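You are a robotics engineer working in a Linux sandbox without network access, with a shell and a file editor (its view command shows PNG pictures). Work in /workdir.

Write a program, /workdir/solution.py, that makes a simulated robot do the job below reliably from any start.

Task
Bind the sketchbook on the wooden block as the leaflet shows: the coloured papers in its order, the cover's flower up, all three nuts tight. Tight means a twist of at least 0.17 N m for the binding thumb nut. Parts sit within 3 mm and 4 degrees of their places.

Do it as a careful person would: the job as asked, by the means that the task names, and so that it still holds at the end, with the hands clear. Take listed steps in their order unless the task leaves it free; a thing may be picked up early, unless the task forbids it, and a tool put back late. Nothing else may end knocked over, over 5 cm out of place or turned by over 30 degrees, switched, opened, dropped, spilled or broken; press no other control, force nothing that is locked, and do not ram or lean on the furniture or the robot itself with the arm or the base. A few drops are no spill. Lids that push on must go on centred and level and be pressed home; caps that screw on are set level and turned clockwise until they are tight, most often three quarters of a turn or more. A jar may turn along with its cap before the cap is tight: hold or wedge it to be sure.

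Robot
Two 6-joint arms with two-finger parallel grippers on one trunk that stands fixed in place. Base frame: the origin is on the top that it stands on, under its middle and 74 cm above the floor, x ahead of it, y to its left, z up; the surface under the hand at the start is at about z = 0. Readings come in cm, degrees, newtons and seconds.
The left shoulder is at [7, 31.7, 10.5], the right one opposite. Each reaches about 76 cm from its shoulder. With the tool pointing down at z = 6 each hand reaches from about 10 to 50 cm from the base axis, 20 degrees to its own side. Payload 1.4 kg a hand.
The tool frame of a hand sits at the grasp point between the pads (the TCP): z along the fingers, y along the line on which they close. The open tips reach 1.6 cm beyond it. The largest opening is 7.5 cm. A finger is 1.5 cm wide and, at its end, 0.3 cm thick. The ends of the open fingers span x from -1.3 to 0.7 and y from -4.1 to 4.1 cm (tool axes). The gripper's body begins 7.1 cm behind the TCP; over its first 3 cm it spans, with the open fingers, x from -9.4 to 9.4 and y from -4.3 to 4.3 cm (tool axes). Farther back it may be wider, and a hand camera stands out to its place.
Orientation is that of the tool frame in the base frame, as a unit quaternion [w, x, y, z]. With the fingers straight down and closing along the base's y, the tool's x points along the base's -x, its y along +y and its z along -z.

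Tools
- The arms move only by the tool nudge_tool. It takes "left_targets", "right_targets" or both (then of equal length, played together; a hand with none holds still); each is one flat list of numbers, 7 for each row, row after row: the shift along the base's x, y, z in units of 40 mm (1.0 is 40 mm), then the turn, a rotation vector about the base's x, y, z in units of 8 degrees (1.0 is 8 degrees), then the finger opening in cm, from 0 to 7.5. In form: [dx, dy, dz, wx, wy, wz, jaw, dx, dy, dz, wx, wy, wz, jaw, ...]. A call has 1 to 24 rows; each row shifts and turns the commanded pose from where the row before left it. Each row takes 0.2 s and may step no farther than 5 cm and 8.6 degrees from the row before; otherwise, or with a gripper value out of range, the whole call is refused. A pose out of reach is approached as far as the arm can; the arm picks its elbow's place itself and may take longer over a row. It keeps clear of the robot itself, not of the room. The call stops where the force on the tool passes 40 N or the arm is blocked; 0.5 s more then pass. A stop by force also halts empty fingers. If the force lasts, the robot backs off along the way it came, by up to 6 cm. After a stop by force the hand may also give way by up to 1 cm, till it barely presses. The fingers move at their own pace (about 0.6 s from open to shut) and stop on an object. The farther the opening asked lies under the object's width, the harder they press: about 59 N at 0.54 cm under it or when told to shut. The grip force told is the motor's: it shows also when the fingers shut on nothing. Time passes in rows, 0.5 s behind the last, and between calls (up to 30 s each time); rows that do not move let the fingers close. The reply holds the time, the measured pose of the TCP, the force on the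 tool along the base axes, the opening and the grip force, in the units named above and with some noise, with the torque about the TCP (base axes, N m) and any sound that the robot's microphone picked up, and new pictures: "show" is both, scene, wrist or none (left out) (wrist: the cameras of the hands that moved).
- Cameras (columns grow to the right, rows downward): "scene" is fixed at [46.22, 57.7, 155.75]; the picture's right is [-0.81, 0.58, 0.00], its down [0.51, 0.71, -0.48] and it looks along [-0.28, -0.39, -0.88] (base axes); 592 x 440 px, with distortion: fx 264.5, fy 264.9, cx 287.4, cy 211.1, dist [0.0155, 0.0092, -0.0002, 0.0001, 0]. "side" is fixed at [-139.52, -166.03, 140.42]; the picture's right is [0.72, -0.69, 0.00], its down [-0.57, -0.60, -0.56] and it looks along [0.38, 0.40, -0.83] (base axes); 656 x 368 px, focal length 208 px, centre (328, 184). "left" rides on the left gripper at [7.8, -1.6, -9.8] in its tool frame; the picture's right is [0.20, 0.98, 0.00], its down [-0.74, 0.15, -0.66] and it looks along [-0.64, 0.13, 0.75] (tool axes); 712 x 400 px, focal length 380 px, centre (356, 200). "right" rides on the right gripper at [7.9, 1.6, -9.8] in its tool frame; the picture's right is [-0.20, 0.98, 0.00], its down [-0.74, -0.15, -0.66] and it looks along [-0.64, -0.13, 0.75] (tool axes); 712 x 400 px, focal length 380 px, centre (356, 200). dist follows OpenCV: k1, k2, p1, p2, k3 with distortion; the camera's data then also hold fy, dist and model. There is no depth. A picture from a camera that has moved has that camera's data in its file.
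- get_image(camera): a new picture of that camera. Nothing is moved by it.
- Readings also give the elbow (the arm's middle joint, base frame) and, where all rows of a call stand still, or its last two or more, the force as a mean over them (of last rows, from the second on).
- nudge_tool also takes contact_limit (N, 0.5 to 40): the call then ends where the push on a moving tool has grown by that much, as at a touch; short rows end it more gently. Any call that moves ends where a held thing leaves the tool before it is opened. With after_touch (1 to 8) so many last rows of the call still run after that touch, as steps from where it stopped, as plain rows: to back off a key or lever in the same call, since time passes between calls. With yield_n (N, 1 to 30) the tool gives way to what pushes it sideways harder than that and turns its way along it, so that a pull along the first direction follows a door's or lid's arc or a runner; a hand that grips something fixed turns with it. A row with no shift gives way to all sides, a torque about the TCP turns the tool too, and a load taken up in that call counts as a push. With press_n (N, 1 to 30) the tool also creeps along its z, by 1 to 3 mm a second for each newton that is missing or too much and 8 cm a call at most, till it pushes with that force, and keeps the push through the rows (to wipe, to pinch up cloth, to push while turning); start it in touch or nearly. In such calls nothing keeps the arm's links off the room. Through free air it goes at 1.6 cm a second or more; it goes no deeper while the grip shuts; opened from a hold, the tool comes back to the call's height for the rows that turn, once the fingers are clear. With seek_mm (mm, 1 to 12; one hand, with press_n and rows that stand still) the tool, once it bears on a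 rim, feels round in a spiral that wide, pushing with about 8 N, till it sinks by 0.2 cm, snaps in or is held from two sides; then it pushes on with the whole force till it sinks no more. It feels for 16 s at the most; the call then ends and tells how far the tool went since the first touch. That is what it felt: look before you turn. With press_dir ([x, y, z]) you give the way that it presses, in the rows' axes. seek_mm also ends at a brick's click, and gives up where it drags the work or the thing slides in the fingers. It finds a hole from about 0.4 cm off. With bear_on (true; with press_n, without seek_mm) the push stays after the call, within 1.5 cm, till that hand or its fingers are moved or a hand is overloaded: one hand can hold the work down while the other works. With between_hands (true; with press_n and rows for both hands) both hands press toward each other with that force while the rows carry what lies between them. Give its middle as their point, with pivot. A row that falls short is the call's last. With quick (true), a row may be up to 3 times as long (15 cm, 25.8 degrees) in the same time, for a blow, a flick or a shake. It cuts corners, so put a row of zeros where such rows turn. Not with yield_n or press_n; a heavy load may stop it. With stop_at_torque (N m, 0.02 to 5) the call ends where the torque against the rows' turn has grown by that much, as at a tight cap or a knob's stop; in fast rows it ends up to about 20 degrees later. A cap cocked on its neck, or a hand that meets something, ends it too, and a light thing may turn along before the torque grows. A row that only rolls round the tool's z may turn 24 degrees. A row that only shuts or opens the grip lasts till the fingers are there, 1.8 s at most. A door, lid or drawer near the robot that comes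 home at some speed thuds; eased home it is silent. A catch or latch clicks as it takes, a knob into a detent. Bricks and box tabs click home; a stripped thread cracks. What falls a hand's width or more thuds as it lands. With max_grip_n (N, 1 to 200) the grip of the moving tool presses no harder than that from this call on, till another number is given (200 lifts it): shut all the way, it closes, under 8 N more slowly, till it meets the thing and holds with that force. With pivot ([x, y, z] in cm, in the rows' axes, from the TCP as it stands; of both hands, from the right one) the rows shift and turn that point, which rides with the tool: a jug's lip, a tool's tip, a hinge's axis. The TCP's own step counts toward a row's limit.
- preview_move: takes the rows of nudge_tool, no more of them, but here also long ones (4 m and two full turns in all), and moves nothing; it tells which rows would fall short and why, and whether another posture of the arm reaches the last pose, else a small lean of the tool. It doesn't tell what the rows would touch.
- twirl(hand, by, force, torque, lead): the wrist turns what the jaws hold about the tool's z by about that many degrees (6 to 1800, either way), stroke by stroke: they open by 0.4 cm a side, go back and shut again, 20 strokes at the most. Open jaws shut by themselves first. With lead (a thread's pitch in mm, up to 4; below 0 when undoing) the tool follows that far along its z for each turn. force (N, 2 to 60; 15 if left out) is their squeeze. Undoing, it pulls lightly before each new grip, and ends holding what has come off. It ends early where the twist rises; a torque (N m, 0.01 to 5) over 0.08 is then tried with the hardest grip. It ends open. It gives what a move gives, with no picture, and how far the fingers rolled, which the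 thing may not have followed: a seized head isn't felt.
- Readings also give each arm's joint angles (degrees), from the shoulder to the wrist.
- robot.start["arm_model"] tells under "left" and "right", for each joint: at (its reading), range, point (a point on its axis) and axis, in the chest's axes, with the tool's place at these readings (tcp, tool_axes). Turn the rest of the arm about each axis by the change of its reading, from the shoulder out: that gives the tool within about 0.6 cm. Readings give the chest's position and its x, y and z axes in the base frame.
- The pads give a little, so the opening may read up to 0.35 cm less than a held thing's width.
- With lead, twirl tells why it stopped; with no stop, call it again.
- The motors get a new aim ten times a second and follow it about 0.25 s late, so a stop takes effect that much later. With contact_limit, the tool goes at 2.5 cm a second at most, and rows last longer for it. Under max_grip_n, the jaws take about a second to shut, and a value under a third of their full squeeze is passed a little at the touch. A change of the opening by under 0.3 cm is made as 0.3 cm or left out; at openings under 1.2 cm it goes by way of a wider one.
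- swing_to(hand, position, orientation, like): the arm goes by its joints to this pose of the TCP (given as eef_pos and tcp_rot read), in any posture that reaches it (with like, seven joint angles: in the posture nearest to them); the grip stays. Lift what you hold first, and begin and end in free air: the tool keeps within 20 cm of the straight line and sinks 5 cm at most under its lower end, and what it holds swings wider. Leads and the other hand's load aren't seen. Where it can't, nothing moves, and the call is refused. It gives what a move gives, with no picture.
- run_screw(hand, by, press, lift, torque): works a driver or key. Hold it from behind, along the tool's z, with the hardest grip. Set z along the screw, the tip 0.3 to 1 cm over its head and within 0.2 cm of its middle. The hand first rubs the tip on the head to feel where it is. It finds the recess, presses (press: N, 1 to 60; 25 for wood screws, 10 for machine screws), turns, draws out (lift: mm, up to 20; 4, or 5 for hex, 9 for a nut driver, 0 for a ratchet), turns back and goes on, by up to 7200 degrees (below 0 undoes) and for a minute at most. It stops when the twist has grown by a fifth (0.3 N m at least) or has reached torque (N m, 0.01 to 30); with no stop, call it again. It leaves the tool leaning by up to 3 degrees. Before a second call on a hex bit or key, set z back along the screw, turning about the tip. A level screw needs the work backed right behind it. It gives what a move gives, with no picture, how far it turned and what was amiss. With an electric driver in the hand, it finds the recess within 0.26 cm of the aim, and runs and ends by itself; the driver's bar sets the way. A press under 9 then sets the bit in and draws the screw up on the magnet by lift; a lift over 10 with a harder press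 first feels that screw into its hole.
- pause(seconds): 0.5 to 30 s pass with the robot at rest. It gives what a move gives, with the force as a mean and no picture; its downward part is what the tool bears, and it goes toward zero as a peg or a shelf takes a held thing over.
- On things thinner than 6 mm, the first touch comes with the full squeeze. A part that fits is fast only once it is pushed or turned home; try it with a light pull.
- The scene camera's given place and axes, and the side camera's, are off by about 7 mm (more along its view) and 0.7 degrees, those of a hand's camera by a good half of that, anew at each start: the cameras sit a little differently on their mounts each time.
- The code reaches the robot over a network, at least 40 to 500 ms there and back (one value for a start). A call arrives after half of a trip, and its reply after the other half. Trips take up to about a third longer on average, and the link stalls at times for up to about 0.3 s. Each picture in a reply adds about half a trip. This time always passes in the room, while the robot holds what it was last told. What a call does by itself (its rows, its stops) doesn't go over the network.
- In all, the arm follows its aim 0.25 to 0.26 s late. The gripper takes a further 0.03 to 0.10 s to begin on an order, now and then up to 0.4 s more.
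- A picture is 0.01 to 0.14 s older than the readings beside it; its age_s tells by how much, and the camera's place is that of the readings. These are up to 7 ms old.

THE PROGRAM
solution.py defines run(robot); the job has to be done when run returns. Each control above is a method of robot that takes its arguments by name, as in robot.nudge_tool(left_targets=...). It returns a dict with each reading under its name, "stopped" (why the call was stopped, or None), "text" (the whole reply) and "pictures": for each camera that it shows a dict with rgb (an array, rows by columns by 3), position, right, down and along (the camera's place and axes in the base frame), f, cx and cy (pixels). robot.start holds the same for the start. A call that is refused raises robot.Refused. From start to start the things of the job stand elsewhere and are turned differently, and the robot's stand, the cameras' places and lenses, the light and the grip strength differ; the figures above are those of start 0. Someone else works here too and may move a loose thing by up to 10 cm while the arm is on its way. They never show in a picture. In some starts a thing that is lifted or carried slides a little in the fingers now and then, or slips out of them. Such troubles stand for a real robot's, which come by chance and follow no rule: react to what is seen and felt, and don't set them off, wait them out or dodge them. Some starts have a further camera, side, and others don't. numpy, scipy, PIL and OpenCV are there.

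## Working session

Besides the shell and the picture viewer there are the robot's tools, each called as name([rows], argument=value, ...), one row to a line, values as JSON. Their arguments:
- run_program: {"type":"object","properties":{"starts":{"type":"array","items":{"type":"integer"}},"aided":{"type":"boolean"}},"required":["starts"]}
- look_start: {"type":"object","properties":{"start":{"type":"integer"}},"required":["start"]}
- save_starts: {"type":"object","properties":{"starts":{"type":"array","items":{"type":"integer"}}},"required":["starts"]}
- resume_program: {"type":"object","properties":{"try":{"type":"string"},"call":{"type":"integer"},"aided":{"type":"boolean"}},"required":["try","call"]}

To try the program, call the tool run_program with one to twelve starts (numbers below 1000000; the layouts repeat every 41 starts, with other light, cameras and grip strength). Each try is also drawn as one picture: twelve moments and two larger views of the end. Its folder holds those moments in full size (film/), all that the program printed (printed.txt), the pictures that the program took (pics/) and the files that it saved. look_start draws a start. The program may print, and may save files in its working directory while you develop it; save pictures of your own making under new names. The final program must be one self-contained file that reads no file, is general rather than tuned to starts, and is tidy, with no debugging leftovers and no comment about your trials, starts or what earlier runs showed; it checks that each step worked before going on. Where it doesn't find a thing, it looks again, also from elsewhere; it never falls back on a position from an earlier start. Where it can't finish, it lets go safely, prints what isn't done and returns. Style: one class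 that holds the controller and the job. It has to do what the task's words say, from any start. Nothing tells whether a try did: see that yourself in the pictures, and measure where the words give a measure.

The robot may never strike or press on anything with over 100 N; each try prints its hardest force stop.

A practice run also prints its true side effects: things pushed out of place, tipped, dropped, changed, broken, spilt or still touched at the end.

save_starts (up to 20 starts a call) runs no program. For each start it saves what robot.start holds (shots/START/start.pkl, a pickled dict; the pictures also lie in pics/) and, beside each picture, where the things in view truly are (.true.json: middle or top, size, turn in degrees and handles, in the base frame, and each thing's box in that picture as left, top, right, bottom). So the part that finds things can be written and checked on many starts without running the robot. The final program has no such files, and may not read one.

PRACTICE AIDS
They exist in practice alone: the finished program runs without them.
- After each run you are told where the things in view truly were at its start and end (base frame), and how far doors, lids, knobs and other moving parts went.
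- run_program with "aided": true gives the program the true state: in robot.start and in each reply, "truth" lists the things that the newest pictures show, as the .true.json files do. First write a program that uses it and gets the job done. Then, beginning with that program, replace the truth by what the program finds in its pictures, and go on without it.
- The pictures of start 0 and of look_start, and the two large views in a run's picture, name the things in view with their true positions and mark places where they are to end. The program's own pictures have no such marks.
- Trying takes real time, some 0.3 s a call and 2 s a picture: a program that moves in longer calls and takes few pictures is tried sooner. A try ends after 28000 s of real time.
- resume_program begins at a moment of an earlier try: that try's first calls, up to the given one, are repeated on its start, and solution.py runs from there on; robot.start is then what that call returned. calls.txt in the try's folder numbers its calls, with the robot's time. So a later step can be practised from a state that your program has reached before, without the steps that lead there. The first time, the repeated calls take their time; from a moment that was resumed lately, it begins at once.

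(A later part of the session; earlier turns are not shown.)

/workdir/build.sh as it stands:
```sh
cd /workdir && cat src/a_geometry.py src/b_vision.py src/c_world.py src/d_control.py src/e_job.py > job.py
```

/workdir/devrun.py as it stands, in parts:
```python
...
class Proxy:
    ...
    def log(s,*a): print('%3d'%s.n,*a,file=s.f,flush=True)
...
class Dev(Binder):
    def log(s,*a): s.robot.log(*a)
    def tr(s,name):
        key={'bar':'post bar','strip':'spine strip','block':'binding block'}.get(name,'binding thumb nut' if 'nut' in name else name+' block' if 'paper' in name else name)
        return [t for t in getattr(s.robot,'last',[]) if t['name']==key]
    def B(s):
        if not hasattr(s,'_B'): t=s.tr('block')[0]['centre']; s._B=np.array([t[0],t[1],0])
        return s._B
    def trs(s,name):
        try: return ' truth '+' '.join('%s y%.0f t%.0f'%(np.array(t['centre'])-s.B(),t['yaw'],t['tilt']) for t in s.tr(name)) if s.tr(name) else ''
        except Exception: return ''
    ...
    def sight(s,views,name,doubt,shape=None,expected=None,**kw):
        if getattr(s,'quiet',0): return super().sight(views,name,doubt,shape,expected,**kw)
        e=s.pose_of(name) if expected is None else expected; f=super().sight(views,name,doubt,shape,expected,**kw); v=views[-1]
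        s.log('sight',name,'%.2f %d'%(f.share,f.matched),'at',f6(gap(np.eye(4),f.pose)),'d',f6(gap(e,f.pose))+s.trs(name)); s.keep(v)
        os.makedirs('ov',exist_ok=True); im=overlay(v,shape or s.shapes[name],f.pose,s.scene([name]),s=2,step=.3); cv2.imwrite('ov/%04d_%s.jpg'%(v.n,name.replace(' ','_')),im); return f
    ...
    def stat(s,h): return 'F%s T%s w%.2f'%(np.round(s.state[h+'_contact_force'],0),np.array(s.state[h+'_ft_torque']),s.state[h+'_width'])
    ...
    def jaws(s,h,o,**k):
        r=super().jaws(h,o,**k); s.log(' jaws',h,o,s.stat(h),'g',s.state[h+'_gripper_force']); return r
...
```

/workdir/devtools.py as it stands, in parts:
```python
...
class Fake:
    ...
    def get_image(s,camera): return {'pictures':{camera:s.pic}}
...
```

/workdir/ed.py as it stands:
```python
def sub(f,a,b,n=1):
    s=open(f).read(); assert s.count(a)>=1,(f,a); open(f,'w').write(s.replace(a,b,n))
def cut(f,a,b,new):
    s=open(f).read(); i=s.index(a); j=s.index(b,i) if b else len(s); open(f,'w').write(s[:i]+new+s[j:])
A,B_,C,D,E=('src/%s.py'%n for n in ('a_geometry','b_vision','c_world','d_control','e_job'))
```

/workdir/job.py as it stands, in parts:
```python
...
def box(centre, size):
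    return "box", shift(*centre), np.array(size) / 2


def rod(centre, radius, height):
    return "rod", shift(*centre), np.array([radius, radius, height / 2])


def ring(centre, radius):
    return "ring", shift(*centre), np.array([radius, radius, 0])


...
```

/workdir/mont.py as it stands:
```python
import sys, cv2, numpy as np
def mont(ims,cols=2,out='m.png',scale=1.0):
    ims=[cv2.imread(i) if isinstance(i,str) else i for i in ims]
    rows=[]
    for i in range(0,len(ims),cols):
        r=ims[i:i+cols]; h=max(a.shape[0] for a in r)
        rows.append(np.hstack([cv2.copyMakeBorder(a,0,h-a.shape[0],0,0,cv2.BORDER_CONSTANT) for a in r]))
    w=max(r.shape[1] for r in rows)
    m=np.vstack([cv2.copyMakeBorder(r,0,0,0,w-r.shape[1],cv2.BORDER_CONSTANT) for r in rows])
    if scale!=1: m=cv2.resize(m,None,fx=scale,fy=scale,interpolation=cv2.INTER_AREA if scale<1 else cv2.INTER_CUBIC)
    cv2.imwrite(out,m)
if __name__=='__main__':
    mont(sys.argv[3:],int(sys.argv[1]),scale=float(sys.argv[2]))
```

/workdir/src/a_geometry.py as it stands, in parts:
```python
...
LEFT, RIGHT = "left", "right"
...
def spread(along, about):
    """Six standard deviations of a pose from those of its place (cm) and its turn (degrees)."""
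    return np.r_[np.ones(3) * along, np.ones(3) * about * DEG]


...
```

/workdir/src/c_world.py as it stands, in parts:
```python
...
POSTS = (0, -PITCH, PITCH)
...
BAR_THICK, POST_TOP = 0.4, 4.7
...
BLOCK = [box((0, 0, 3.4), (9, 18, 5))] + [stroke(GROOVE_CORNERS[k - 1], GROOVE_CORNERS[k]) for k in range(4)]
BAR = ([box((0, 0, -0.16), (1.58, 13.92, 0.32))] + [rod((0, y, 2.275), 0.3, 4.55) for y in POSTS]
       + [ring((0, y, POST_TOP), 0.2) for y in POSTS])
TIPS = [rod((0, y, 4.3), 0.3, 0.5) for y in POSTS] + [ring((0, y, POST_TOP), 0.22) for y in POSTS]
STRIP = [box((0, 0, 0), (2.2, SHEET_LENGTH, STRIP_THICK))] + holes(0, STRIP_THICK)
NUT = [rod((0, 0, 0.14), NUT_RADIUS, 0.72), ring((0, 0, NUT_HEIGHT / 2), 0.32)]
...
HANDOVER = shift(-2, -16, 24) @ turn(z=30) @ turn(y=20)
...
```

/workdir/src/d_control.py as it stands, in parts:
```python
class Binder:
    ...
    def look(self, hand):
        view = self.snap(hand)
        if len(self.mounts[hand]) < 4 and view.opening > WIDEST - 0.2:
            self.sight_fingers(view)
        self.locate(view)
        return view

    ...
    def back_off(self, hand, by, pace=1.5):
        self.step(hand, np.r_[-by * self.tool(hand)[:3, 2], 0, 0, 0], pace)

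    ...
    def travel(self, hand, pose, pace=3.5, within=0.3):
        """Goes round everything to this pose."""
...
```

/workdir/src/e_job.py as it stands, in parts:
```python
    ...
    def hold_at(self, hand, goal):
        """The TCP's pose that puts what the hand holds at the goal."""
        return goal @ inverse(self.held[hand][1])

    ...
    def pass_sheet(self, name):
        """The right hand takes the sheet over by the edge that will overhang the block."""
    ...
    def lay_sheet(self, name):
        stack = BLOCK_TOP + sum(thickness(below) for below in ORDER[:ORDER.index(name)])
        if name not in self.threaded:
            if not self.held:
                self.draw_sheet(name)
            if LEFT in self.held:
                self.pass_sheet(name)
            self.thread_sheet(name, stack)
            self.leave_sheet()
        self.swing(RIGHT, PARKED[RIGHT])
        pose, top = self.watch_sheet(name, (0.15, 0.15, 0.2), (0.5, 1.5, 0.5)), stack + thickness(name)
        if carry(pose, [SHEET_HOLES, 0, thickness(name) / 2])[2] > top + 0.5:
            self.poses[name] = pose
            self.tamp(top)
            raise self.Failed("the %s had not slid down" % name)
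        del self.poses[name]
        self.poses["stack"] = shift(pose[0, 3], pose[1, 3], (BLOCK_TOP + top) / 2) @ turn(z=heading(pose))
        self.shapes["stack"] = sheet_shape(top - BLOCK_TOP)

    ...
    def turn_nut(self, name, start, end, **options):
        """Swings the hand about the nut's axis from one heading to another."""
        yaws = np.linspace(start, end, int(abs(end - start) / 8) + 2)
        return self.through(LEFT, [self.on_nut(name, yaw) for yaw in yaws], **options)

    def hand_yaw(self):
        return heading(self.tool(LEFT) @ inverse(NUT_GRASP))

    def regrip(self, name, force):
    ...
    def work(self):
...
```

```bash
cd /workdir; python3 - <<'E'
from ed import *
sub(C,'TIPS = [rod((0, y, 4.3), 0.3, 0.5) for y in POSTS] + [ring((0, y, POST_TOP), 0.22) for y in POSTS]','TIPS = [ring((0, y, POST_TOP), 0.22) for y in POSTS]')
sub(C,'''BAR = ([box((0, 0, -0.16), (1.58, 13.92, 0.32))] + [rod((0, y, 2.275), 0.3, 4.55) for y in POSTS]
       + [ring((0, y, POST_TOP), 0.2) for y in POSTS])
TIPS = [ring((0, y, POST_TOP), 0.22) for y in POSTS]
''','''TIPS = [ring((0, y, POST_TOP), 0.22) for y in POSTS]
BAR = [box((0, 0, -0.16), (1.58, 13.92, 0.32))] + [rod((0, y, 2.275), 0.3, 4.55) for y in POSTS] + TIPS
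''')
sub(E,'''                self.pass_sheet(name)
            self.thread_sheet''','''                self.pass_sheet(name)
            else:
                self.travel(RIGHT, self.hold_at(RIGHT, HANDOVER), pace=2.5)
            self.thread_sheet''')
E
sh build.sh; cat h1.py | head -40; cat h2.py | head -30
```

```text
from devtools import *
from mont import mont
def views(st):
    run='015_start%d'%st
    return [loadview(run,n) for n in sorted(int(f[:4]) for f in os.listdir('runs/%s/views'%run))]
def truth(vs):
    T={}
    for v in vs:
        for t in v.truth or []: T[(t['name'],tuple(np.round(t['centre'],0)))]=t
    B=[t for t in T.values() if t['name']=='binding block'][0]['centre']; B=np.array([B[0],B[1],0])
    return [(t['name'][-3:],np.array(t['centre'])-B,t['yaw'],t['tilt']) for t in T.values() if t['name'] in('post bar','binding thumb nut')]
if __name__=='__main__':
    rows=[]
    for st in (21,24,38,12,5,17,13,14,31,8,33,40):
        vs=views(st); row=[]
        for nm,c,y,t in truth(vs):
            if nm!='nut': continue
            got=[]
            for v in vs:
                u=project(v,c[None])[0]; d=norm(c-v.camera[:3,3])
                if in_sight(v,c[None])[0]:
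                    r=int(2.6*v.focal/d); im=cv2.getRectSubPix(v.rgb[:,:,::-1].copy(),(2*r,2*r),tuple(u)); got.append(cv2.resize(im,(84,84),interpolation=cv2.INTER_CUBIC))
            got=(got+[np.zeros((84,84,3),np.uint8)]*4)[:4]; row+=got
        rows.append(np.hstack(row))
    cv2.imwrite('m.png',np.vstack(rows))
from h1 import *
import time,sys
st0=pickle.load(open('shots/0/start.pkl','rb'))
def binder():
    b=Binder(Fake(st0)); b.shapes['nut 1']=NUT; return b
if __name__=='__main__':
  name=sys.argv[1]; nut='nut' in name
  for st in (21,24,38,12,5,17,13,14,31,8,33,40):
    vs=views(st); b=binder(); T=[t for t in truth(vs) if t[0]==name[:3]]; t0=time.process_time()
    us=[unexplained(v,b.scene()) for v in vs]; t1=time.process_time(); out=[]
    for g,(ways,spots) in enumerate(resting_ways(name)):
      best=[]
      for i,p in enumerate(b.candidates(name,us,ways,spots)):
        V=[v for v in vs if in_sight(v,p[None,:3,3])[0]]
        f=fit_pose(V,b.shapes[name],p,spread(.2,(8,8,.01)) if nut else spread(.5,(5,5,3)),b.scene([name]),step=.25 if nut else .5,tries=0 if nut else 1000)
        c=carry(f.pose,[0,0,2.15 if name=='bar' else 0]); d=min(norm(c-t[1]) for t in T)
        if d<1.5 or f.share>.72: out.append('%sg%d#%d:%.2f/%d'%('*%.1f:'%d if d<1.5 else '',g,i,f.share,f.matched))
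        if d<.5 and f.share>.75: best=1
      if best and not nut: break
    print(st,'%.1f+%.1fs'%(t1-t0,time.process_time()-t1),' '.join(out))
```

```bash
cd /workdir; python3 h2.py 'nut 1' 2>&1 | cut -c1-230; cat > solution.py <<'E'
import sys; sys.path.insert(0,'/workdir')
from devrun import *
class A(Dev):
    def nutyaw(s,name):
        s.robot.get_image(camera=LEFT); c=s.poses[name][:3,3]+s.B()
        t=[t for t in s.tr(name) if norm(np.array(t['centre'])-c)<1.5]
        return t[0]['yaw'] if t else None
    def tighten(s,name):
        for k in range(18):
            s.regrip(name,25)
            if not s.turn_nut(name,STROKE_START,STROKE_END,stop_at_torque=.12): break
        s.log('TIGHT',name,'stroke',k,'yaw %.0f'%s.hand_yaw(),s.trs(name))
        i=NUTS.index(name); done=False
        for rep in range(3):
            s.regrip(name,(25,45,200)[i]); y=STROKE_START; out=[(round(s.hand_yaw()),s.state['left_ft_torque'][2],s.nutyaw(name))]
            for j in range(14):
                s.turn_nut(name,y,y-10); y-=10; t=s.state['left_ft_torque'][2]; out.append((round(s.hand_yaw()),t)+((s.nutyaw(name),) if j%4==3 else ()))
                if t>(.35,.55,.9)[i]: done=True; break
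            s.log('RAMP',name,out,s.nutyaw(name),s.stat(LEFT))
            if done: break
        s.jaws(LEFT,3.4); s.sight([s.look(LEFT)],name,spread(0.15,(3,3,0.01)),step=.12)
        s.back_off(LEFT,3)
def run(robot):
    s=A(Proxy(robot))
    try: s.work()
    except Exception: traceback.print_exc(limit=-3,file=sys.stdout)
    print('t',s.robot.t,'cpu',time.process_time())
E
```

```text
21 1.1+3.2s *0.1:g0#0:0.87/198 *0.0:g0#1:0.92/197 *0.1:g0#2:0.91/106 g1#2:0.74/140
24 1.0+3.1s *0.0:g0#0:0.92/288 *0.0:g0#1:0.87/213 *0.8:g0#4:0.62/142 *0.1:g3#0:0.91/230
38 1.1+3.2s *0.0:g0#0:0.91/315 *0.0:g0#1:0.94/225 *0.0:g0#2:0.97/232
12 1.0+3.2s *0.0:g0#0:0.91/364 *0.1:g0#1:0.87/139 *0.4:g0#2:0.62/157 *0.1:g3#0:0.93/271
5 1.1+3.2s *0.1:g0#0:0.88/291 *0.0:g0#1:0.81/145 *0.1:g0#2:0.88/169
17 1.0+3.2s *0.0:g0#0:0.88/211 *0.3:g0#1:0.76/207 *0.0:g0#2:0.89/107 *0.1:g3#0:0.92/275
13 1.0+3.0s *0.1:g0#0:0.93/218 *0.1:g0#1:0.80/153 *0.1:g0#2:0.75/125
14 0.8+3.8s *0.0:g0#0:0.90/266 *0.0:g0#1:0.87/150 *0.3:g0#2:0.68/144 *0.1:g3#0:0.88/152 *0.1:g3#1:0.93/208
31 1.0+3.5s *0.0:g0#0:0.95/397 *0.1:g0#1:0.95/333 *0.2:g0#2:0.88/157 g0#6:0.80/48 *0.1:g3#0:0.86/152
8 0.9+3.6s *0.0:g0#0:0.96/373 *0.0:g0#1:0.94/374 *0.7:g0#4:0.70/142 *1.5:g0#6:0.35/144 *0.1:g3#0:0.94/217
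33 0.9+3.3s *0.0:g0#0:0.96/173 *0.7:g0#3:0.79/82 *0.1:g0#4:0.00/0 *0.1:g3#0:0.96/115 *0.8:g3#1:0.47/85
40 1.1+3.3s *0.1:g0#0:0.98/223 *0.0:g0#1:0.95/206 *0.3:g0#2:0.78/127 g1#5:0.73/167 *0.2:g3#0:0.79/130
```

```bash
cd /workdir && wc -l src/*.py && cat src/a_geometry.py src/b_vision.py
```

```text
  131 src/a_geometry.py
  260 src/b_vision.py
  195 src/c_world.py
  335 src/d_control.py
  561 src/e_job.py
 1482 total
"""Binds the sketchbook: post bar, covers and papers, spine strip, three thumb nuts.

Lengths are in cm and angles in degrees unless they belong to a rotation vector.
The work frame lies on the table under the middle of the block, x away from the robot.
"""
from contextlib import suppress
from functools import partial
from types import SimpleNamespace

import cv2
import numpy as np
from scipy.optimize import least_squares
from scipy.spatial.distance import cdist
from scipy.spatial.transform import Rotation

LEFT, RIGHT = "left", "right"
DEG = np.pi / 180


# Rigid motions, as 4 x 4 matrices or stacks of them.

def motion(x):
    """The pose of a translation and a rotation vector."""
    x = np.asarray(x, float)
    pose = np.zeros(x.shape[:-1] + (4, 4))
    turn = Rotation.from_rotvec(x[..., 3:].reshape(-1, 3)).as_matrix()
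    pose[..., :3, :3] = turn.reshape(x.shape[:-1] + (3, 3))
    pose[..., :3, 3] = x[..., :3]
    pose[..., 3, 3] = 1
    return pose


def gap(start, end):
    """Translation and rotation vector that lead from one pose to another, in the outer axes."""
    turn = end[..., :3, :3] @ np.swapaxes(start[..., :3, :3], -1, -2)
    vector = Rotation.from_matrix(turn.reshape(-1, 3, 3)).as_rotvec().reshape(turn.shape[:-1])
    return np.concatenate([end[..., :3, 3] - start[..., :3, 3], vector], -1)


def shift(x, y, z):
    return motion([x, y, z, 0, 0, 0])


def turn(x=0, y=0, z=0):
    return motion([0, 0, 0, x * DEG, y * DEG, z * DEG])


def axes(x, y, z, origin=(0, 0, 0)):
    pose = shift(*origin)
    pose[:3, :3] = Rotation.from_matrix(np.array([x, y, z], float).T).as_matrix()
    return pose


def carry(pose, points):
    return np.asarray(points) @ np.swapaxes(pose[..., :3, :3], -1, -2) + (
        pose[..., None, :3, 3] if pose.ndim > 2 else pose[:3, 3])


def spread(along, about):
    """Six standard deviations of a pose from those of its place (cm) and its turn (degrees)."""
    return np.r_[np.ones(3) * along, np.ones(3) * about * DEG]


def heading(pose):
    return np.arctan2(pose[1, 0] - pose[0, 1], pose[0, 0] + pose[1, 1]) / DEG


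inverse = np.linalg.inv
norm = np.linalg.norm
DOWN = turn(y=180)


# The arms. Joints: yaw, shoulder, elbow, wrist pitch, wrist swing, roll.

FOOT = {LEFT: (6.02, 30, 10.5), RIGHT: (6.02, -30, 10.5)}
JOINT_PLACES = np.array([[0, 0, 0], [2, 0, 0], [0, 0, 26.4], [-6, 0, 24.5], [0, 0, 7.4], [0, 0, 0]])
JOINT_AXES = np.array([[0, 0, 1], [0, 1, 0], [0, 1, 0], [0, 1, 0], [-1, 0, 0], [0, 0, 1]])
FLANGE = shift(4.41, 0, 16.63)
LOWEST = np.array([-140, -88, 2, -88, -88, -118])
HIGHEST = np.array([140, 118, 175, 88, 88, 118])
LINK_MASSES = np.array([0, 1.5, 1.0, 0.47, 0.4, 0.7])
LINK_CENTRES = np.array([[0, 0, 0], [0, 0, 13.2], [-3, 0, 12.2], [0, 0, 3.7], [0, 0, 1], [1.5, 0, 7]])
MOUNT = {LEFT: motion(np.r_[7.87, -1.64, -9.79, np.array([-34.36, -28.0, 74.74]) * DEG]),
         RIGHT: motion(np.r_[7.84, 1.64, -9.81, np.array([-29.46, -36.25, 96.8]) * DEG])}


def link_frames(joints):
    """The frames of the six links and of the TCP, from the arm's foot."""
    turns = np.asarray(joints, float)[..., None] * DEG * JOINT_AXES
    steps = motion(np.concatenate([np.broadcast_to(JOINT_PLACES, turns.shape), turns], -1))
    frames = [steps[..., 0, :, :]]
    for k in range(1, 6):
        frames.append(frames[-1] @ steps[..., k, :, :])
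    return np.stack(frames + [frames[-1] @ FLANGE], -3)


def gravity_torques(joints):
    frames = link_frames(joints)[..., :6, :, :]
    origins = frames[..., :3, 3]
    centres = origins + (frames[..., :3, :3] @ LINK_CENTRES[..., None])[..., 0]
    beyond = np.triu(np.ones((6, 6))) * LINK_MASSES
    levers = beyond @ centres - beyond.sum(1)[:, None] * origins
    hinges = (frames[..., :3, :3] @ JOINT_AXES[..., None])[..., 0]
    return (np.cross(levers, [0, 0, -0.0981]) * hinges).sum(-1)


def joints_for(pose):
    """The joint angles for a TCP pose given from the arm's foot; NaN beyond its reach."""
    wrist = (pose @ inverse(FLANGE))[:3, 3]
    yaw = np.arctan2(wrist[1], wrist[0]) / DEG
    along = (turn(z=-yaw) @ pose)[:3, 2]
    swing = np.arcsin(np.clip(along[1], -1, 1)) / DEG
    pitch = (np.arctan2(along[0], along[2]) / DEG + 30) % 360 - 30
    roll = heading(inverse(turn(z=yaw) @ turn(y=pitch) @ turn(x=-swing)) @ pose)
    out = norm(wrist[:2]) - JOINT_PLACES[1, 0] - JOINT_PLACES[4, 2] * np.sin(pitch * DEG)
    up = wrist[2] - JOINT_PLACES[4, 2] * np.cos(pitch * DEG)
    upper, fore = norm(JOINT_PLACES[2]), norm(JOINT_PLACES[3])
    cosine = (out ** 2 + up ** 2 - upper ** 2 - fore ** 2) / (2 * upper * fore)
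    if not abs(cosine) < 1:
        return np.full(6, np.nan)
    bend = np.arccos(cosine)
    shoulder = (np.arctan2(out, up) - np.arctan2(fore * np.sin(bend), upper + fore * cosine)) / DEG
    elbow = (bend + np.arctan2(-JOINT_PLACES[3, 0], JOINT_PLACES[3, 2])) / DEG
    return np.array([yaw, shoulder, elbow, pitch - shoulder - elbow, swing, roll])


def joint_room(joints):
    """Degrees left to the nearest joint limit."""
    return np.nan_to_num(np.minimum(joints - LOWEST, HIGHEST - joints), nan=-99).min(-1)


# Shapes are lists of primitives: (kind, pose, size).

def box(centre, size):
    return "box", shift(*centre), np.array(size) / 2


def rod(centre, radius, height):
    return "rod", shift(*centre), np.array([radius, radius, height / 2])


def ring(centre, radius):
    return "ring", shift(*centre), np.array([radius, radius, 0])


def stroke(start, end):
    return "stroke", shift(*start), np.array(end) - start


def placed(pose, shape):
    return [(kind, pose @ own, size) for kind, own, size in shape]


def outline(shape, eye, step):
    """Points on the edges that face the eye, and the edges' directions there."""
    points, directions = [], []
    for kind, pose, size in shape:
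        local = (eye - pose[:3, 3]) @ pose[:3, :3]
        lines, circles = [], []
        if kind == "stroke":
            lines.append((size / 2, size / 2))
        elif kind == "box":
            for axis in np.flatnonzero(size > 0.3):
                for a, b in ((1, 1), (1, -1), (-1, 1), (-1, -1)):
                    side = np.roll([0, a, b], axis)
                    if (side * local > size).any():
                        lines.append((side * size, np.eye(3)[axis] * size))
        else:
            circles.append((size[2], 0, np.pi))
        if kind == "rod":
            facing = np.arctan2(local[1], local[0])
            half = np.arccos(min(1, size[0] / (norm(local[:2]) + 1e-9)))
            if half > 0:
                circles.append((-size[2], facing, half))
                lines += [(size * [np.cos(a), np.sin(a), 0], size * [0, 0, 1])
                          for a in (facing - half, facing + half)]
        for middle, half in lines:
            count = int(np.clip(2 * norm(half) / step, 1, 60 / step))
            t = (np.arange(count)[:, None] + 0.5) / count * 2 - 1
            points.append(carry(pose, middle + t * half))
            directions.append(np.tile(pose[:3, :3] @ half / norm(half), (count, 1)))
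        for height, middle, half in circles:
            count = int(max(2 * half * size[0] / step, 4 * half, 1))
            a = middle + ((np.arange(count) + 0.5) / count * 2 - 1) * half
            points.append(carry(pose, np.c_[size[0] * np.cos(a), size[0] * np.sin(a), height + 0 * a]))
            directions.append(np.c_[-np.sin(a), np.cos(a), 0 * a] @ pose[:3, :3].T)
    return np.vstack(points), np.vstack(directions)


def solids(shape):
    """The boxes and rods of a shape as stacks of inverse poses and half sizes."""
    kept = [(inverse(pose), size) for kind, pose, size in shape if kind in ("box", "rod")]
    return np.array([k[0] for k in kept]).reshape(-1, 4, 4), np.array([k[1] for k in kept]).reshape(-1, 1, 3)


def hidden(shape, eye, points):
    """Which points lie behind the shape's boxes and rods."""
    slim = [(kind, pose, size * [0.7, 0.7, 1] if kind == "rod" else size) for kind, pose, size in shape]
    into, half = solids(slim)
    start = carry(into, eye[None])
    ray = carry(into, points) - start + 1e-9
    half = half - np.minimum(0.1, 0.25 * half)
    near, far = (-half - start) / ray, (half - start) / ray
    enter, leave = np.minimum(near, far).max(-1), np.maximum(near, far).min(-1)
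    return ((enter < leave) & (enter < 1) & (leave > 0)).any(0)


def distances(shape, points):
    """Signed distance of each point from the nearest of the shape's boxes and rods."""
    into, half = solids(shape)
    over = np.abs(carry(into, points)) - half
    return (norm(np.maximum(over, 0), axis=-1) + np.minimum(over.max(-1), 0)).min(0, initial=99)


# Fitting shapes to the edges in pictures. A view holds a picture and its camera's pose.

INDEPENDENT_EDGES = 40  # neighbouring edge points share their errors, so a fit counts as this many at most


def pixels(view, local):
    return local[..., :2] / np.maximum(local[..., 2:], 0.5) * view.focal + view.centre


def project(view, points):
    return pixels(view, carry(inverse(view.camera), points))


def on_level(view, spots, height):
    """Where the rays through these pixels meet a level plane."""
    flat = (np.asarray(spots, float) - view.centre) / view.focal
    rays = np.concatenate([flat, np.ones(flat.shape[:-1] + (1,))], -1) @ view.camera[:3, :3].T
    return view.camera[:3, 3] + rays * ((height - view.camera[2, 3]) / rays[..., 2:])


def lookup(image, spots, border=cv2.BORDER_REPLICATE):
    flat = spots.reshape(-1, spots.shape[-2], 2).astype(np.float32)
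    values = cv2.remap(image, flat, None, cv2.INTER_LINEAR, borderMode=border)
    return values.reshape(spots.shape[:-1] + image.shape[2:])


def in_sight(view, points):
    """Which points are in the picture and not behind a hand."""
    spots = np.round(project(view, points)).astype(int)
    height, width = view.free.shape
    return view.free[spots[..., 1].clip(0, height - 1), spots[..., 0].clip(0, width - 1)] > 0


def seen_edges(view, shape, pose, others, step, framed=True):
    eye = view.camera[:3, 3]
    points, directions = outline(shape, carry(inverse(pose), eye), step)
    world = carry(pose, points)
    keep = in_sight(view, world) if framed else np.ones(len(points), bool)
    keep[keep] = ~hidden(placed(pose, shape) + others, eye, world[keep])
    return points[keep], directions[keep]


def edge_geometry(view, pose, points, directions, pivot):
    """Pixels and normals of model edges, and how they shift with a small motion about the pivot."""
    into = inverse(view.camera) @ pose
    local = carry(into, points)
    spots = pixels(view, local)
    along = pixels(view, local + 0.01 * directions @ into[:3, :3].T) - spots
    normals = along[:, ::-1] * [-1, 1] / (norm(along, axis=1)[:, None] + 1e-12)
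    depth = np.maximum(local[:, 2:], 0.5)
    slope = np.c_[normals, -(normals * local[:, :2] / depth).sum(1)] * view.focal / depth @ into[:3, :3]
    return spots, normals, np.c_[slope, np.cross(points - pivot, slope)]


def nearby_edges(view, spots, normals, reach):
    """Offsets and weights of the three strongest edges along each normal."""
    across, along = np.arange(-reach - 2, reach + 2.1, 0.5), np.arange(-2, 2.1, 1)
    grid = (spots[:, None, None] + along[:, None, None] * (normals[:, ::-1] * [1, -1])[:, None, None]
            + across[:, None] * normals[:, None, None])
    profile = lookup(view.image, grid).mean(1)
    rise = profile[:, 3:] - profile[:, :-3]
    slope = norm(rise, axis=2)
    contrast = norm(rise / (profile[:, 3:] + profile[:, :-3] + 50) * 2, axis=2)[:, 1:-1]
    before, here, after = slope[:, :-2], slope[:, 1:-1], slope[:, 2:]
    peaks = np.where((here >= before) & (here > after), contrast, 0)
    offsets = across[1:-4] + 0.75 + 0.25 * (before - after) / np.minimum(before - 2 * here + after, -1e-6)
    best = np.argsort(-peaks, 1)[:, :3]
    weights = np.clip((np.take_along_axis(peaks, best, 1) - 0.03) / 0.1, 0, 1)
    return np.take_along_axis(offsets, best, 1), weights


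def edge_distances(view, known=np.nan):
    """For eight directions, each pixel's distance from an edge that runs that way and is not a known one."""
    if view.distances is None:
        smooth = cv2.GaussianBlur(np.log(view.image + 25), (0, 0), 0.8)
        dx, dy = cv2.Sobel(smooth, -1, 1, 0) / 8, cv2.Sobel(smooth, -1, 0, 1) / 8
        angle = np.arctan2(2 * (dx * dy).sum(2), (dx * dx - dy * dy).sum(2)) / 2 + np.pi / 2
        edges = cv2.Canny((dx * 2000).astype(np.int16), (dy * 2000).astype(np.int16), 35, 60, L2gradient=True)
        edges = (edges > 0) & (view.free > 0) & ~(np.abs(np.sin(angle - known)) < 0.25)
        view.distances = np.array([
            cv2.distanceTransform(np.uint8(~(edges & (np.abs(np.sin(angle - k * np.pi / 8)) < 0.3))), cv2.DIST_L2, 3)
            for k in range(8)]).clip(0, 60).astype(np.uint8)
    return view.distances


def unexplained(view, shape):
    """A copy of the view whose edges leave out those of the shape."""
    spots, normals, _ = edge_geometry(view, np.eye(4), *seen_edges(view, shape, np.eye(4), [], 0.25), 0)
    known = np.full(view.free.shape, np.nan, np.float32)
    for (column, row), (x, y) in zip(np.round(spots), normals):
        cv2.circle(known, (int(column), int(row)), 3, float(np.arctan2(x, -y)), -1)
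    copy = SimpleNamespace(**{**vars(view), "distances": None})
    edge_distances(copy, known)
    return copy


def edge_score(view, poses, points, directions, width):
    """For each pose, how well the model's points fall on edges that run their way."""
    into = (inverse(view.camera) @ poses).astype(np.float32)
    spots = pixels(view, carry(into, points.astype(np.float32)))
    along = pixels(view, carry(into, (points + 0.1 * directions).astype(np.float32))) - spots
    way = np.round(np.arctan2(along[..., 1], along[..., 0]) * 8 / np.pi).astype(int) % 8
    column = np.round(spots[..., 0]).clip(0, view.free.shape[1] - 1).astype(int)
    row = np.round(spots[..., 1]).clip(0, view.free.shape[0] - 1).astype(int)
    near = np.maximum(0, 1 - edge_distances(view)[way, row, column] / width)
    return ((near - 0.3) * (view.free[row, column] > 0)).sum(-1)


def about(pivot, x):
    return shift(*pivot) @ motion(x) @ shift(*-pivot)


def search_pose(views, shape, pose, covariance, others, pivot, step, count):
    """The best of many poses drawn round the expected one, narrowed down in rounds."""
    random = np.random.default_rng(0)
    models, slopes = [], []
    for view in views:
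        points, directions = seen_edges(view, shape, pose, others, step, framed=False)
        spots, _, slope = edge_geometry(view, pose, points, directions, pivot)
        leeway = 2 * np.sqrt(((slope @ covariance) * slope).sum(1))[:, None]
        near = np.flatnonzero((np.abs(spots - view.centre) < view.centre + np.minimum(leeway, 120)).all(1))
        near = random.permutation(near)[:300]
        models.append((view, points[near], directions[near]))
        slopes.append(slope[near])
    slopes = np.vstack(slopes)
    if len(slopes) < 8:
        return pose
    tries = random.multivariate_normal(np.zeros(6), covariance, count)
    for width in (16, 11, 8, 6, 4):
        score = np.concatenate([sum(edge_score(view, pose @ about(pivot, part), points, directions, width)
                                    for view, points, directions in models)
                                for part in np.array_split(tries, len(tries) // 1000 + 1)])
        best = tries[np.argsort(-score)[:count // 200 + 8]]
        jitter = inverse(inverse(covariance) + slopes.T @ slopes / len(slopes) / (0.17 * width) ** 2)
        tries = np.repeat(best, 40, 0) + random.multivariate_normal(np.zeros(6), jitter, 40 * len(best))
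        tries[::40] = best
    return pose @ about(pivot, best[0])


def fit_pose(views, shape, expected, doubt, others=(), pivot=(0, 0, 0), step=0.4, tries=0,
             reaches=(6, 4, 3, 2)):
    """Fits a shape's pose to the edges in the views.

    doubt is the spread or covariance of the expected pose, in the shape's axes and about the pivot.
    Gives the pose, its information matrix, and the number and share of edge points that matched.
    """
    covariance = np.diag(doubt ** 2) if doubt.ndim == 1 else doubt
    pivot, others, prior = np.array(pivot, float), list(others), inverse(covariance)
    pose = search_pose(views, shape, expected, covariance, others, pivot, step, tries) if tries else expected
    for reach in reaches:
        matches = []
        for view in views:
            points, directions = seen_edges(view, shape, pose, others, step)
            if len(points):
                spots, normals, _ = edge_geometry(view, pose, points, directions, pivot)
                offsets, weights = nearby_edges(view, spots, normals, reach)
                matches.append((view, points, directions, spots, normals, offsets, weights))
        if not matches:
            return SimpleNamespace(pose=pose, information=np.zeros((6, 6)), matched=0, share=0)
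        for round_ in range(6):
            scale = max(0.5, reach / (1.5 + 0.7 * round_))
            information, pull, trust = np.zeros((6, 6)), np.zeros(6), []
            for view, points, directions, spots, normals, offsets, weights in matches:
                now, _, slope = edge_geometry(view, pose, points, directions, pivot)
                misses = offsets - ((now - spots) * normals).sum(1)[:, None]
                votes = weights * np.exp(-0.5 * (misses / scale) ** 2)
                votes /= votes.sum(1)[:, None] + 0.1
                information += slope.T @ (slope * votes.sum(1)[:, None]) / scale ** 2
                pull += slope.T @ (votes * misses).sum(1) / scale ** 2
                trust.append(votes.sum(1))
            moved = gap(np.eye(4), shift(*-pivot) @ inverse(expected) @ pose @ shift(*pivot))
            worth = 1 / (1 + sum(part.sum() for part in trust) / INDEPENDENT_EDGES)
            pose = pose @ about(pivot, np.linalg.solve(worth * information + prior, worth * pull - prior @ moved))
    good = np.concatenate(trust) > 0.5
    return SimpleNamespace(pose=pose, information=information, matched=good.sum(), share=good.mean())
```

```bash
cd /workdir && cat src/c_world.py
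```

```text
# The hands, in their tool frames.

FINGER_EDGES = np.array([[[0.60, 0.25, 1.50], [0.58, 0.64, -0.60]], [[0.60, 0.69, -1.12], [0.60, 1.78, -3.72]],
                         [[-0.65, -0.04, 1.39], [-4.65, 0.19, -3.02]], [[0.46, 0.01, 1.57], [0.51, 0.20, 1.61]]])
FINGER_SECTIONS = np.array([[1.6, -0.65, 0.62, 0.25], [-0.8, -2.6, 0.62, 0.68], [-4.8, -6.4, 0.7, 2.3],
                            [-6.5, -9.0, 1.1, 2.5]])  # z, x from, x to, thickness
FINGERTIP = 1.6
WIDEST = 7.5


def finger_edges(opening):
    return [stroke(*((edge + [0, opening / 2, 0]) * [1, side, 1])) for side in (-1, 1) for edge in FINGER_EDGES]


def hand_hulls(opening):
    """Convex pieces that together cover the hand in its own camera."""
    hulls = [np.array([(x, y, z) for x in (-3, 1.1) for y in (-4.6, 4.6) for z in (-6.3, -8)])]
    for side in (-1, 1):
        for pair in zip(FINGER_SECTIONS, FINGER_SECTIONS[1:]):
            hulls.append(np.array([(x, side * (opening / 2 + y), z)
                                   for z, back, front, thick in pair for x in (back, front) for y in (0, thick)]))
    return hulls


def hand_balls(hand, opening):
    """Balls (centre, radius) that stand for the hand in clearance checks."""
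    balls = [(*MOUNT[hand][:3, 3] * t + [0, 0, -10.6 + 9.79 * t], radius)
             for t, radius in ((0.3, 1), (0.5, 1), (0.7, 1), (1, 2))]
    balls += [(x, y, -8.7, 1.7) for x in (-7.8, -5.4, -3, -0.6) for y in (-2.8, 0, 2.8)]
    balls += [(-4.41, 0, -12, 3.2), (-4.41, 0, -16, 4)]
    for z in (1.45, 0.7, 0, -0.8, -1.7, -2.7, -3.8, -5, -6.2):
        back, front, thick = (np.interp(-z, -FINGER_SECTIONS[:, 0], FINGER_SECTIONS[:, k]) for k in (1, 2, 3))
        for x in np.linspace(back + thick / 2, front - thick / 2, int((front - back) / 1.5) + 2):
            balls += [(x, side * (opening + thick) / 2, z, thick / 2) for side in (-1, 1)]
    return np.array(balls)


def shape_balls(shape):
    balls = []
    for kind, pose, size in shape:
        if kind in ("box", "rod"):
            grid = np.meshgrid(*[np.linspace(-half, half, int(half) + 1) if half >= 1 else [0] for half in size])
            balls += [(*point, max(size.min(), 0.3)) for point in carry(pose, np.stack(grid, -1).reshape(-1, 3))]
    return np.array(balls)


# Balls (link, centre, radius) that stand for the arm, and the camera mast between the arms in the base frame.
FOOT_BALLS = [(0, (0, 0, z), 6.2) for z in (-8.5, -5, -1.5)]
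UPPER_BALLS = [(1, (0, 0, z), 4.3) for z in np.linspace(0, 26.4, 9)]
ARM_BALLS = (FOOT_BALLS + UPPER_BALLS + [(2, (-4, 0, 2), 7)] + [(2, (-6, 0, z), 4) for z in (8, 12, 16, 20)]
             + [(3, (0, 0, z), 3.8) for z in (0, 4)])
MAST = [box((0, 0, 50), (5, 5, 100)), box((0, 0, 3), (13, 13, 6))]


# The binding kit. Holes and posts lie along y. A part's origin is its middle; the bar's is on top of its plate.

BOARD_TOP, BLOCK_TOP = 0.9, 5.9
PITCH = 5.2
POSTS = (0, -PITCH, PITCH)
HOLE_RADIUS = 0.35
GROOVE_X = 2.7
BAR_THICK, POST_TOP = 0.4, 4.7
SHEET_WIDTH, SHEET_LENGTH, SHEET_HOLES = 11.8, 14.8, 4.8
STRIP_THICK = 0.5
NUTS = ("nut 1", "nut 2", "nut 3")
NUT_RADIUS, NUT_HEIGHT = 1.2, 1.2
RACK_Y, RACK_X = 25.5, (-7.2, -3.2, 0.8, 4.8)
STRIP_REST = shift(-15.5, -27, 2.15)
SLOTS = {"blue paper": (0, -1), "back cover": (1, -1), "brown paper": (2, -1), "yellow paper": (3, -1),
         "front cover": (0, 1), "green paper": (1, 1), "white paper": (2, 1), "pink paper": (3, 1)}
ORDER = ("back cover", "white paper", "yellow paper", "pink paper", "blue paper", "green paper", "brown paper",
         "front cover")


def thickness(sheet):
    return 0.3 if "cover" in sheet else 0.5


STACK_TOP = BLOCK_TOP + sum(map(thickness, ORDER))


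def slot_pose(place, side):
    """A sheet upright in the rack, holes down."""
    return axes((0, 0, -1), (0, -side, 0), (-side, 0, 0),
                (RACK_X[place], side * RACK_Y, BOARD_TOP + SHEET_WIDTH / 2))


def sheet_shape(thick):
    return [box((0, 0, 0), (SHEET_WIDTH, SHEET_LENGTH, thick))]


def holes(x, thick):
    return [ring((x, y, thick / 2), HOLE_RADIUS) for y in POSTS]


def board_shape():
    shape = [box((-6, 0, BOARD_TOP / 2), (30, 80, BOARD_TOP))]
    for side in (-1, 1):
        shape += [box((-4.85, side * 6.8, 1.4), (0.6, 2.8, 1)), box((0, side * 9.5, 1.4), (3.2, 0.9, 1)),
                  box((-15.5, -27 + side * 2.75, 1.4), (5, 1, 1))]
        faces = sorted(RACK_X[place] + a * (thickness(name) / 2 + 0.1)
                       for name, (place, rack) in SLOTS.items() if rack == side for a in (-1, 1))
        ends = np.reshape([faces[0] - 1.25, *faces, faces[-1] + 1.25], (-1, 2))
        shape += [box(((a + b) / 2, side * RACK_Y + y, 2.4), (b - a, 1.5, 3)) for a, b in ends for y in (-2.7, 2.7)]
    return shape


GROOVE_CORNERS = [np.array([GROOVE_X + a * 0.88, b * 7.08, BLOCK_TOP]) for a, b in ((1, 1), (1, -1), (-1, -1), (-1, 1))]
BLOCK = [box((0, 0, 3.4), (9, 18, 5))] + [stroke(GROOVE_CORNERS[k - 1], GROOVE_CORNERS[k]) for k in range(4)]
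TIPS = [ring((0, y, POST_TOP), 0.22) for y in POSTS]
BAR = [box((0, 0, -0.16), (1.58, 13.92, 0.32))] + [rod((0, y, 2.275), 0.3, 4.55) for y in POSTS] + TIPS
STRIP = [box((0, 0, 0), (2.2, SHEET_LENGTH, STRIP_THICK))] + holes(0, STRIP_THICK)
NUT = [rod((0, 0, 0.14), NUT_RADIUS, 0.72), ring((0, 0, NUT_HEIGHT / 2), 0.32)]
SEAT = shift(GROOVE_X, 0, BLOCK_TOP - 0.02)
FINISHED = [box((GROOVE_X - SHEET_HOLES, 0, 8), (SHEET_WIDTH, SHEET_LENGTH, 4))] + placed(SEAT, BAR)

# Where loose parts may lie.

def floor_spots(step):
    """A grid of places on the board and on the table round it."""
    x, y = (part.ravel() for part in np.meshgrid(np.arange(-32, 13, step), np.arange(-45, 48, step)))
    return np.c_[x, y, BOARD_TOP * ((np.abs(x + 6) < 15) & (np.abs(y) < 40))]


def resting_ways(name):
    """Pairs of the poses in which a part can rest and the places at which it can do so."""
    if name == "bar":
        return [([turn(z=yaw) @ shift(0, 0, BAR_THICK) for yaw in range(0, 180, 6)], floor_spots(0.7)),
                ([turn(z=yaw) @ shift(-2, 0, 0.8) @ turn(y=96) for yaw in range(0, 360, 6)], floor_spots(0.7))]
    if name == "strip":
        return [([np.eye(4)], STRIP_REST[None, :3, 3]),
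                ([turn(z=yaw) @ shift(0, 0, STRIP_THICK / 2) for yaw in range(0, 180, 6)], floor_spots(0.7))]
    cover = np.array([(x, y, STACK_TOP) for x in np.arange(-8, 2, 0.25) for y in np.arange(-7.5, 7.5, 0.25)])
    ways = [([shift(0, 0, NUT_HEIGHT / 2)], np.vstack([floor_spots(0.25), cover]))]
    for yaw, out, half in ((0, 15, 40), (90, 40, 15), (180, 15, 40), (270, 40, 15)):
        x, y = (part.ravel() for part in np.meshgrid(out + np.arange(0.5, 1.3, 0.25), np.arange(-half, half, 0.25)))
        ways.append(([turn(z=yaw) @ shift(0, 0, height) @ turn(y=tilt) for height, tilt in ((0.85, 27), (1.1, 53))],
                     carry(shift(-6, 0, 0) @ turn(z=yaw), np.c_[x, y, 0 * x])))
    return ways


# The table, the space behind and beside the board, and the leaflet's stand.
KEEP_OUT = [box((0, 0, -10), (300, 300, 20)), box((6, -62, 4), (44, 40, 8)), box((30, 0, 10), (20, 120, 20))] + placed(
    shift(10.5, 0, 0) @ turn(y=19), [box((5, 0, 14), (10, 46, 30))])


# Postures and grasps.

SURVEY = {LEFT: ([20, 0, 82, 85, -40, -90], [45, 0, 82, 85, -40, -90], [70, 0, 82, 85, -40, -90],
                 [100, 20, 70, 85, -50, -85], [90, -20, 110, 80, -35, -65], [80, -5, 80, 85, -20, -65],
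                 [-5, 0, 82, 85, -40, -90], [-30, 10, 70, 80, -20, -95], [-30, -20, 102, 80, 0, -30],
                 [-20, -20, 102, 85, 40, 90], [15, 10, 72, 85, 40, 90], [30, -20, 102, 75, 0, 30]),
          RIGHT: ([60, 25, 50, 85, 40, 90], [45, 15, 67, 85, 40, 90], [60, 20, 62, 70, 0, 0],
                  [70, 20, 62, 85, -40, -90], [76, 38, 74, 2, -50, 105])}
PARKED = {LEFT: [60, -15, 92, 75, 0, 0], RIGHT: [25, -25, 120, 15, 0, 90]}
APPROACH = 5.5
SHEET_OPENING = 2.6
ALONG_SHEET = axes((0, 1, 0), (0, 0, 1), (1, 0, 0))
LEFT_GRASP = shift(-4.3, 5.8, 0) @ turn(z=-35) @ ALONG_SHEET
RIGHT_GRASP = shift(-5.2, -5.5, 0) @ turn(z=22) @ ALONG_SHEET
SHEET_VIEW = shift(-7, -5, 10) @ turn(z=45) @ ALONG_SHEET
HANDOVER = shift(-2, -16, 24) @ turn(z=30) @ turn(y=20)
WATCH = shift(1, 0, 38) @ turn(z=232) @ turn(x=172) @ turn(y=-15)


def pinch(height, lean, yaw=0, along=0):
    """A grasp from above with the fingertips at this height in the part, leaning about their closing line."""
    return shift(0, along, height) @ turn(z=yaw) @ DOWN @ turn(y=-lean) @ shift(0, 0, -FINGERTIP)


# Per loose part: jaw opening, width and force of the grip, half its width and the depth of its underside, how far
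# it may lean when it is put down, and (cost, turn of the part, grasp) for fitting it and for only moving it.
NUT_GRASP = pinch(-0.3, 14)
NUT_START, STROKE_START, STROKE_END = 40, 80, -60
NUT_OPENING = 3.4
NUT_TORQUE = 0.25
SPARE_PLACES = [(x, y) for x in (-17, -14) for y in range(-9, 25, 3)]
LOOSE = {
    "bar": SimpleNamespace(
        opening=2.6, width=0.6, force=200, half=0.8, under=BAR_THICK, leans=(0, -6, 6, -12, 12),
        fitting=[(abs(yaw) / 40 + abs(lean - 5) / 20, flip, pinch(1.8, lean, yaw))
                 for flip in (0, 180) for yaw in range(-60, 61, 20) for lean in range(-15, 36, 10)],
        moving=[(abs(lean) / 40 + back, flip, pinch(0.9, lean) @ shift(0, 0, -back))
                for flip in (0, 180) for lean in range(-60, 61, 5) for back in (0, 0.15, 0.3)]),
    "strip": SimpleNamespace(
        opening=3.8, width=2.2, force=200, half=1.1, under=STRIP_THICK / 2, leans=(0,), moving=[],
        fitting=[(abs(lean - 10) / 20 + 9 * (height + 0.15), flip, pinch(height, lean, -90 * side, -1.3 * side))
                 for flip in (0, 180) for side in (-1, 1) for lean in (-10, 0, 10, 20) for height in (-0.15, -0.05)]),
    "nut": SimpleNamespace(
        opening=4.2, width=2.4, force=25, half=NUT_RADIUS, under=NUT_HEIGHT / 2, leans=(0, -10, 10, -20, 20, -30, 30),
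        fitting=[(abs(flip) / 200 + abs(lean - 14) / 8, flip, pinch(-0.3, lean))
                 for flip in range(-180, 180, 15) for lean in (0, 7, 14, 21)],
        moving=[(abs(flip) / 200 + abs(lean) / 20 + 3 * back, flip, pinch(-0.3, lean) @ shift(0, 0, -back))
                for flip in range(-180, 180, 15) for lean in range(-60, 61, 10) for back in (0, 0.3)])}
LOOSE.update({name: LOOSE["nut"] for name in NUTS})
```

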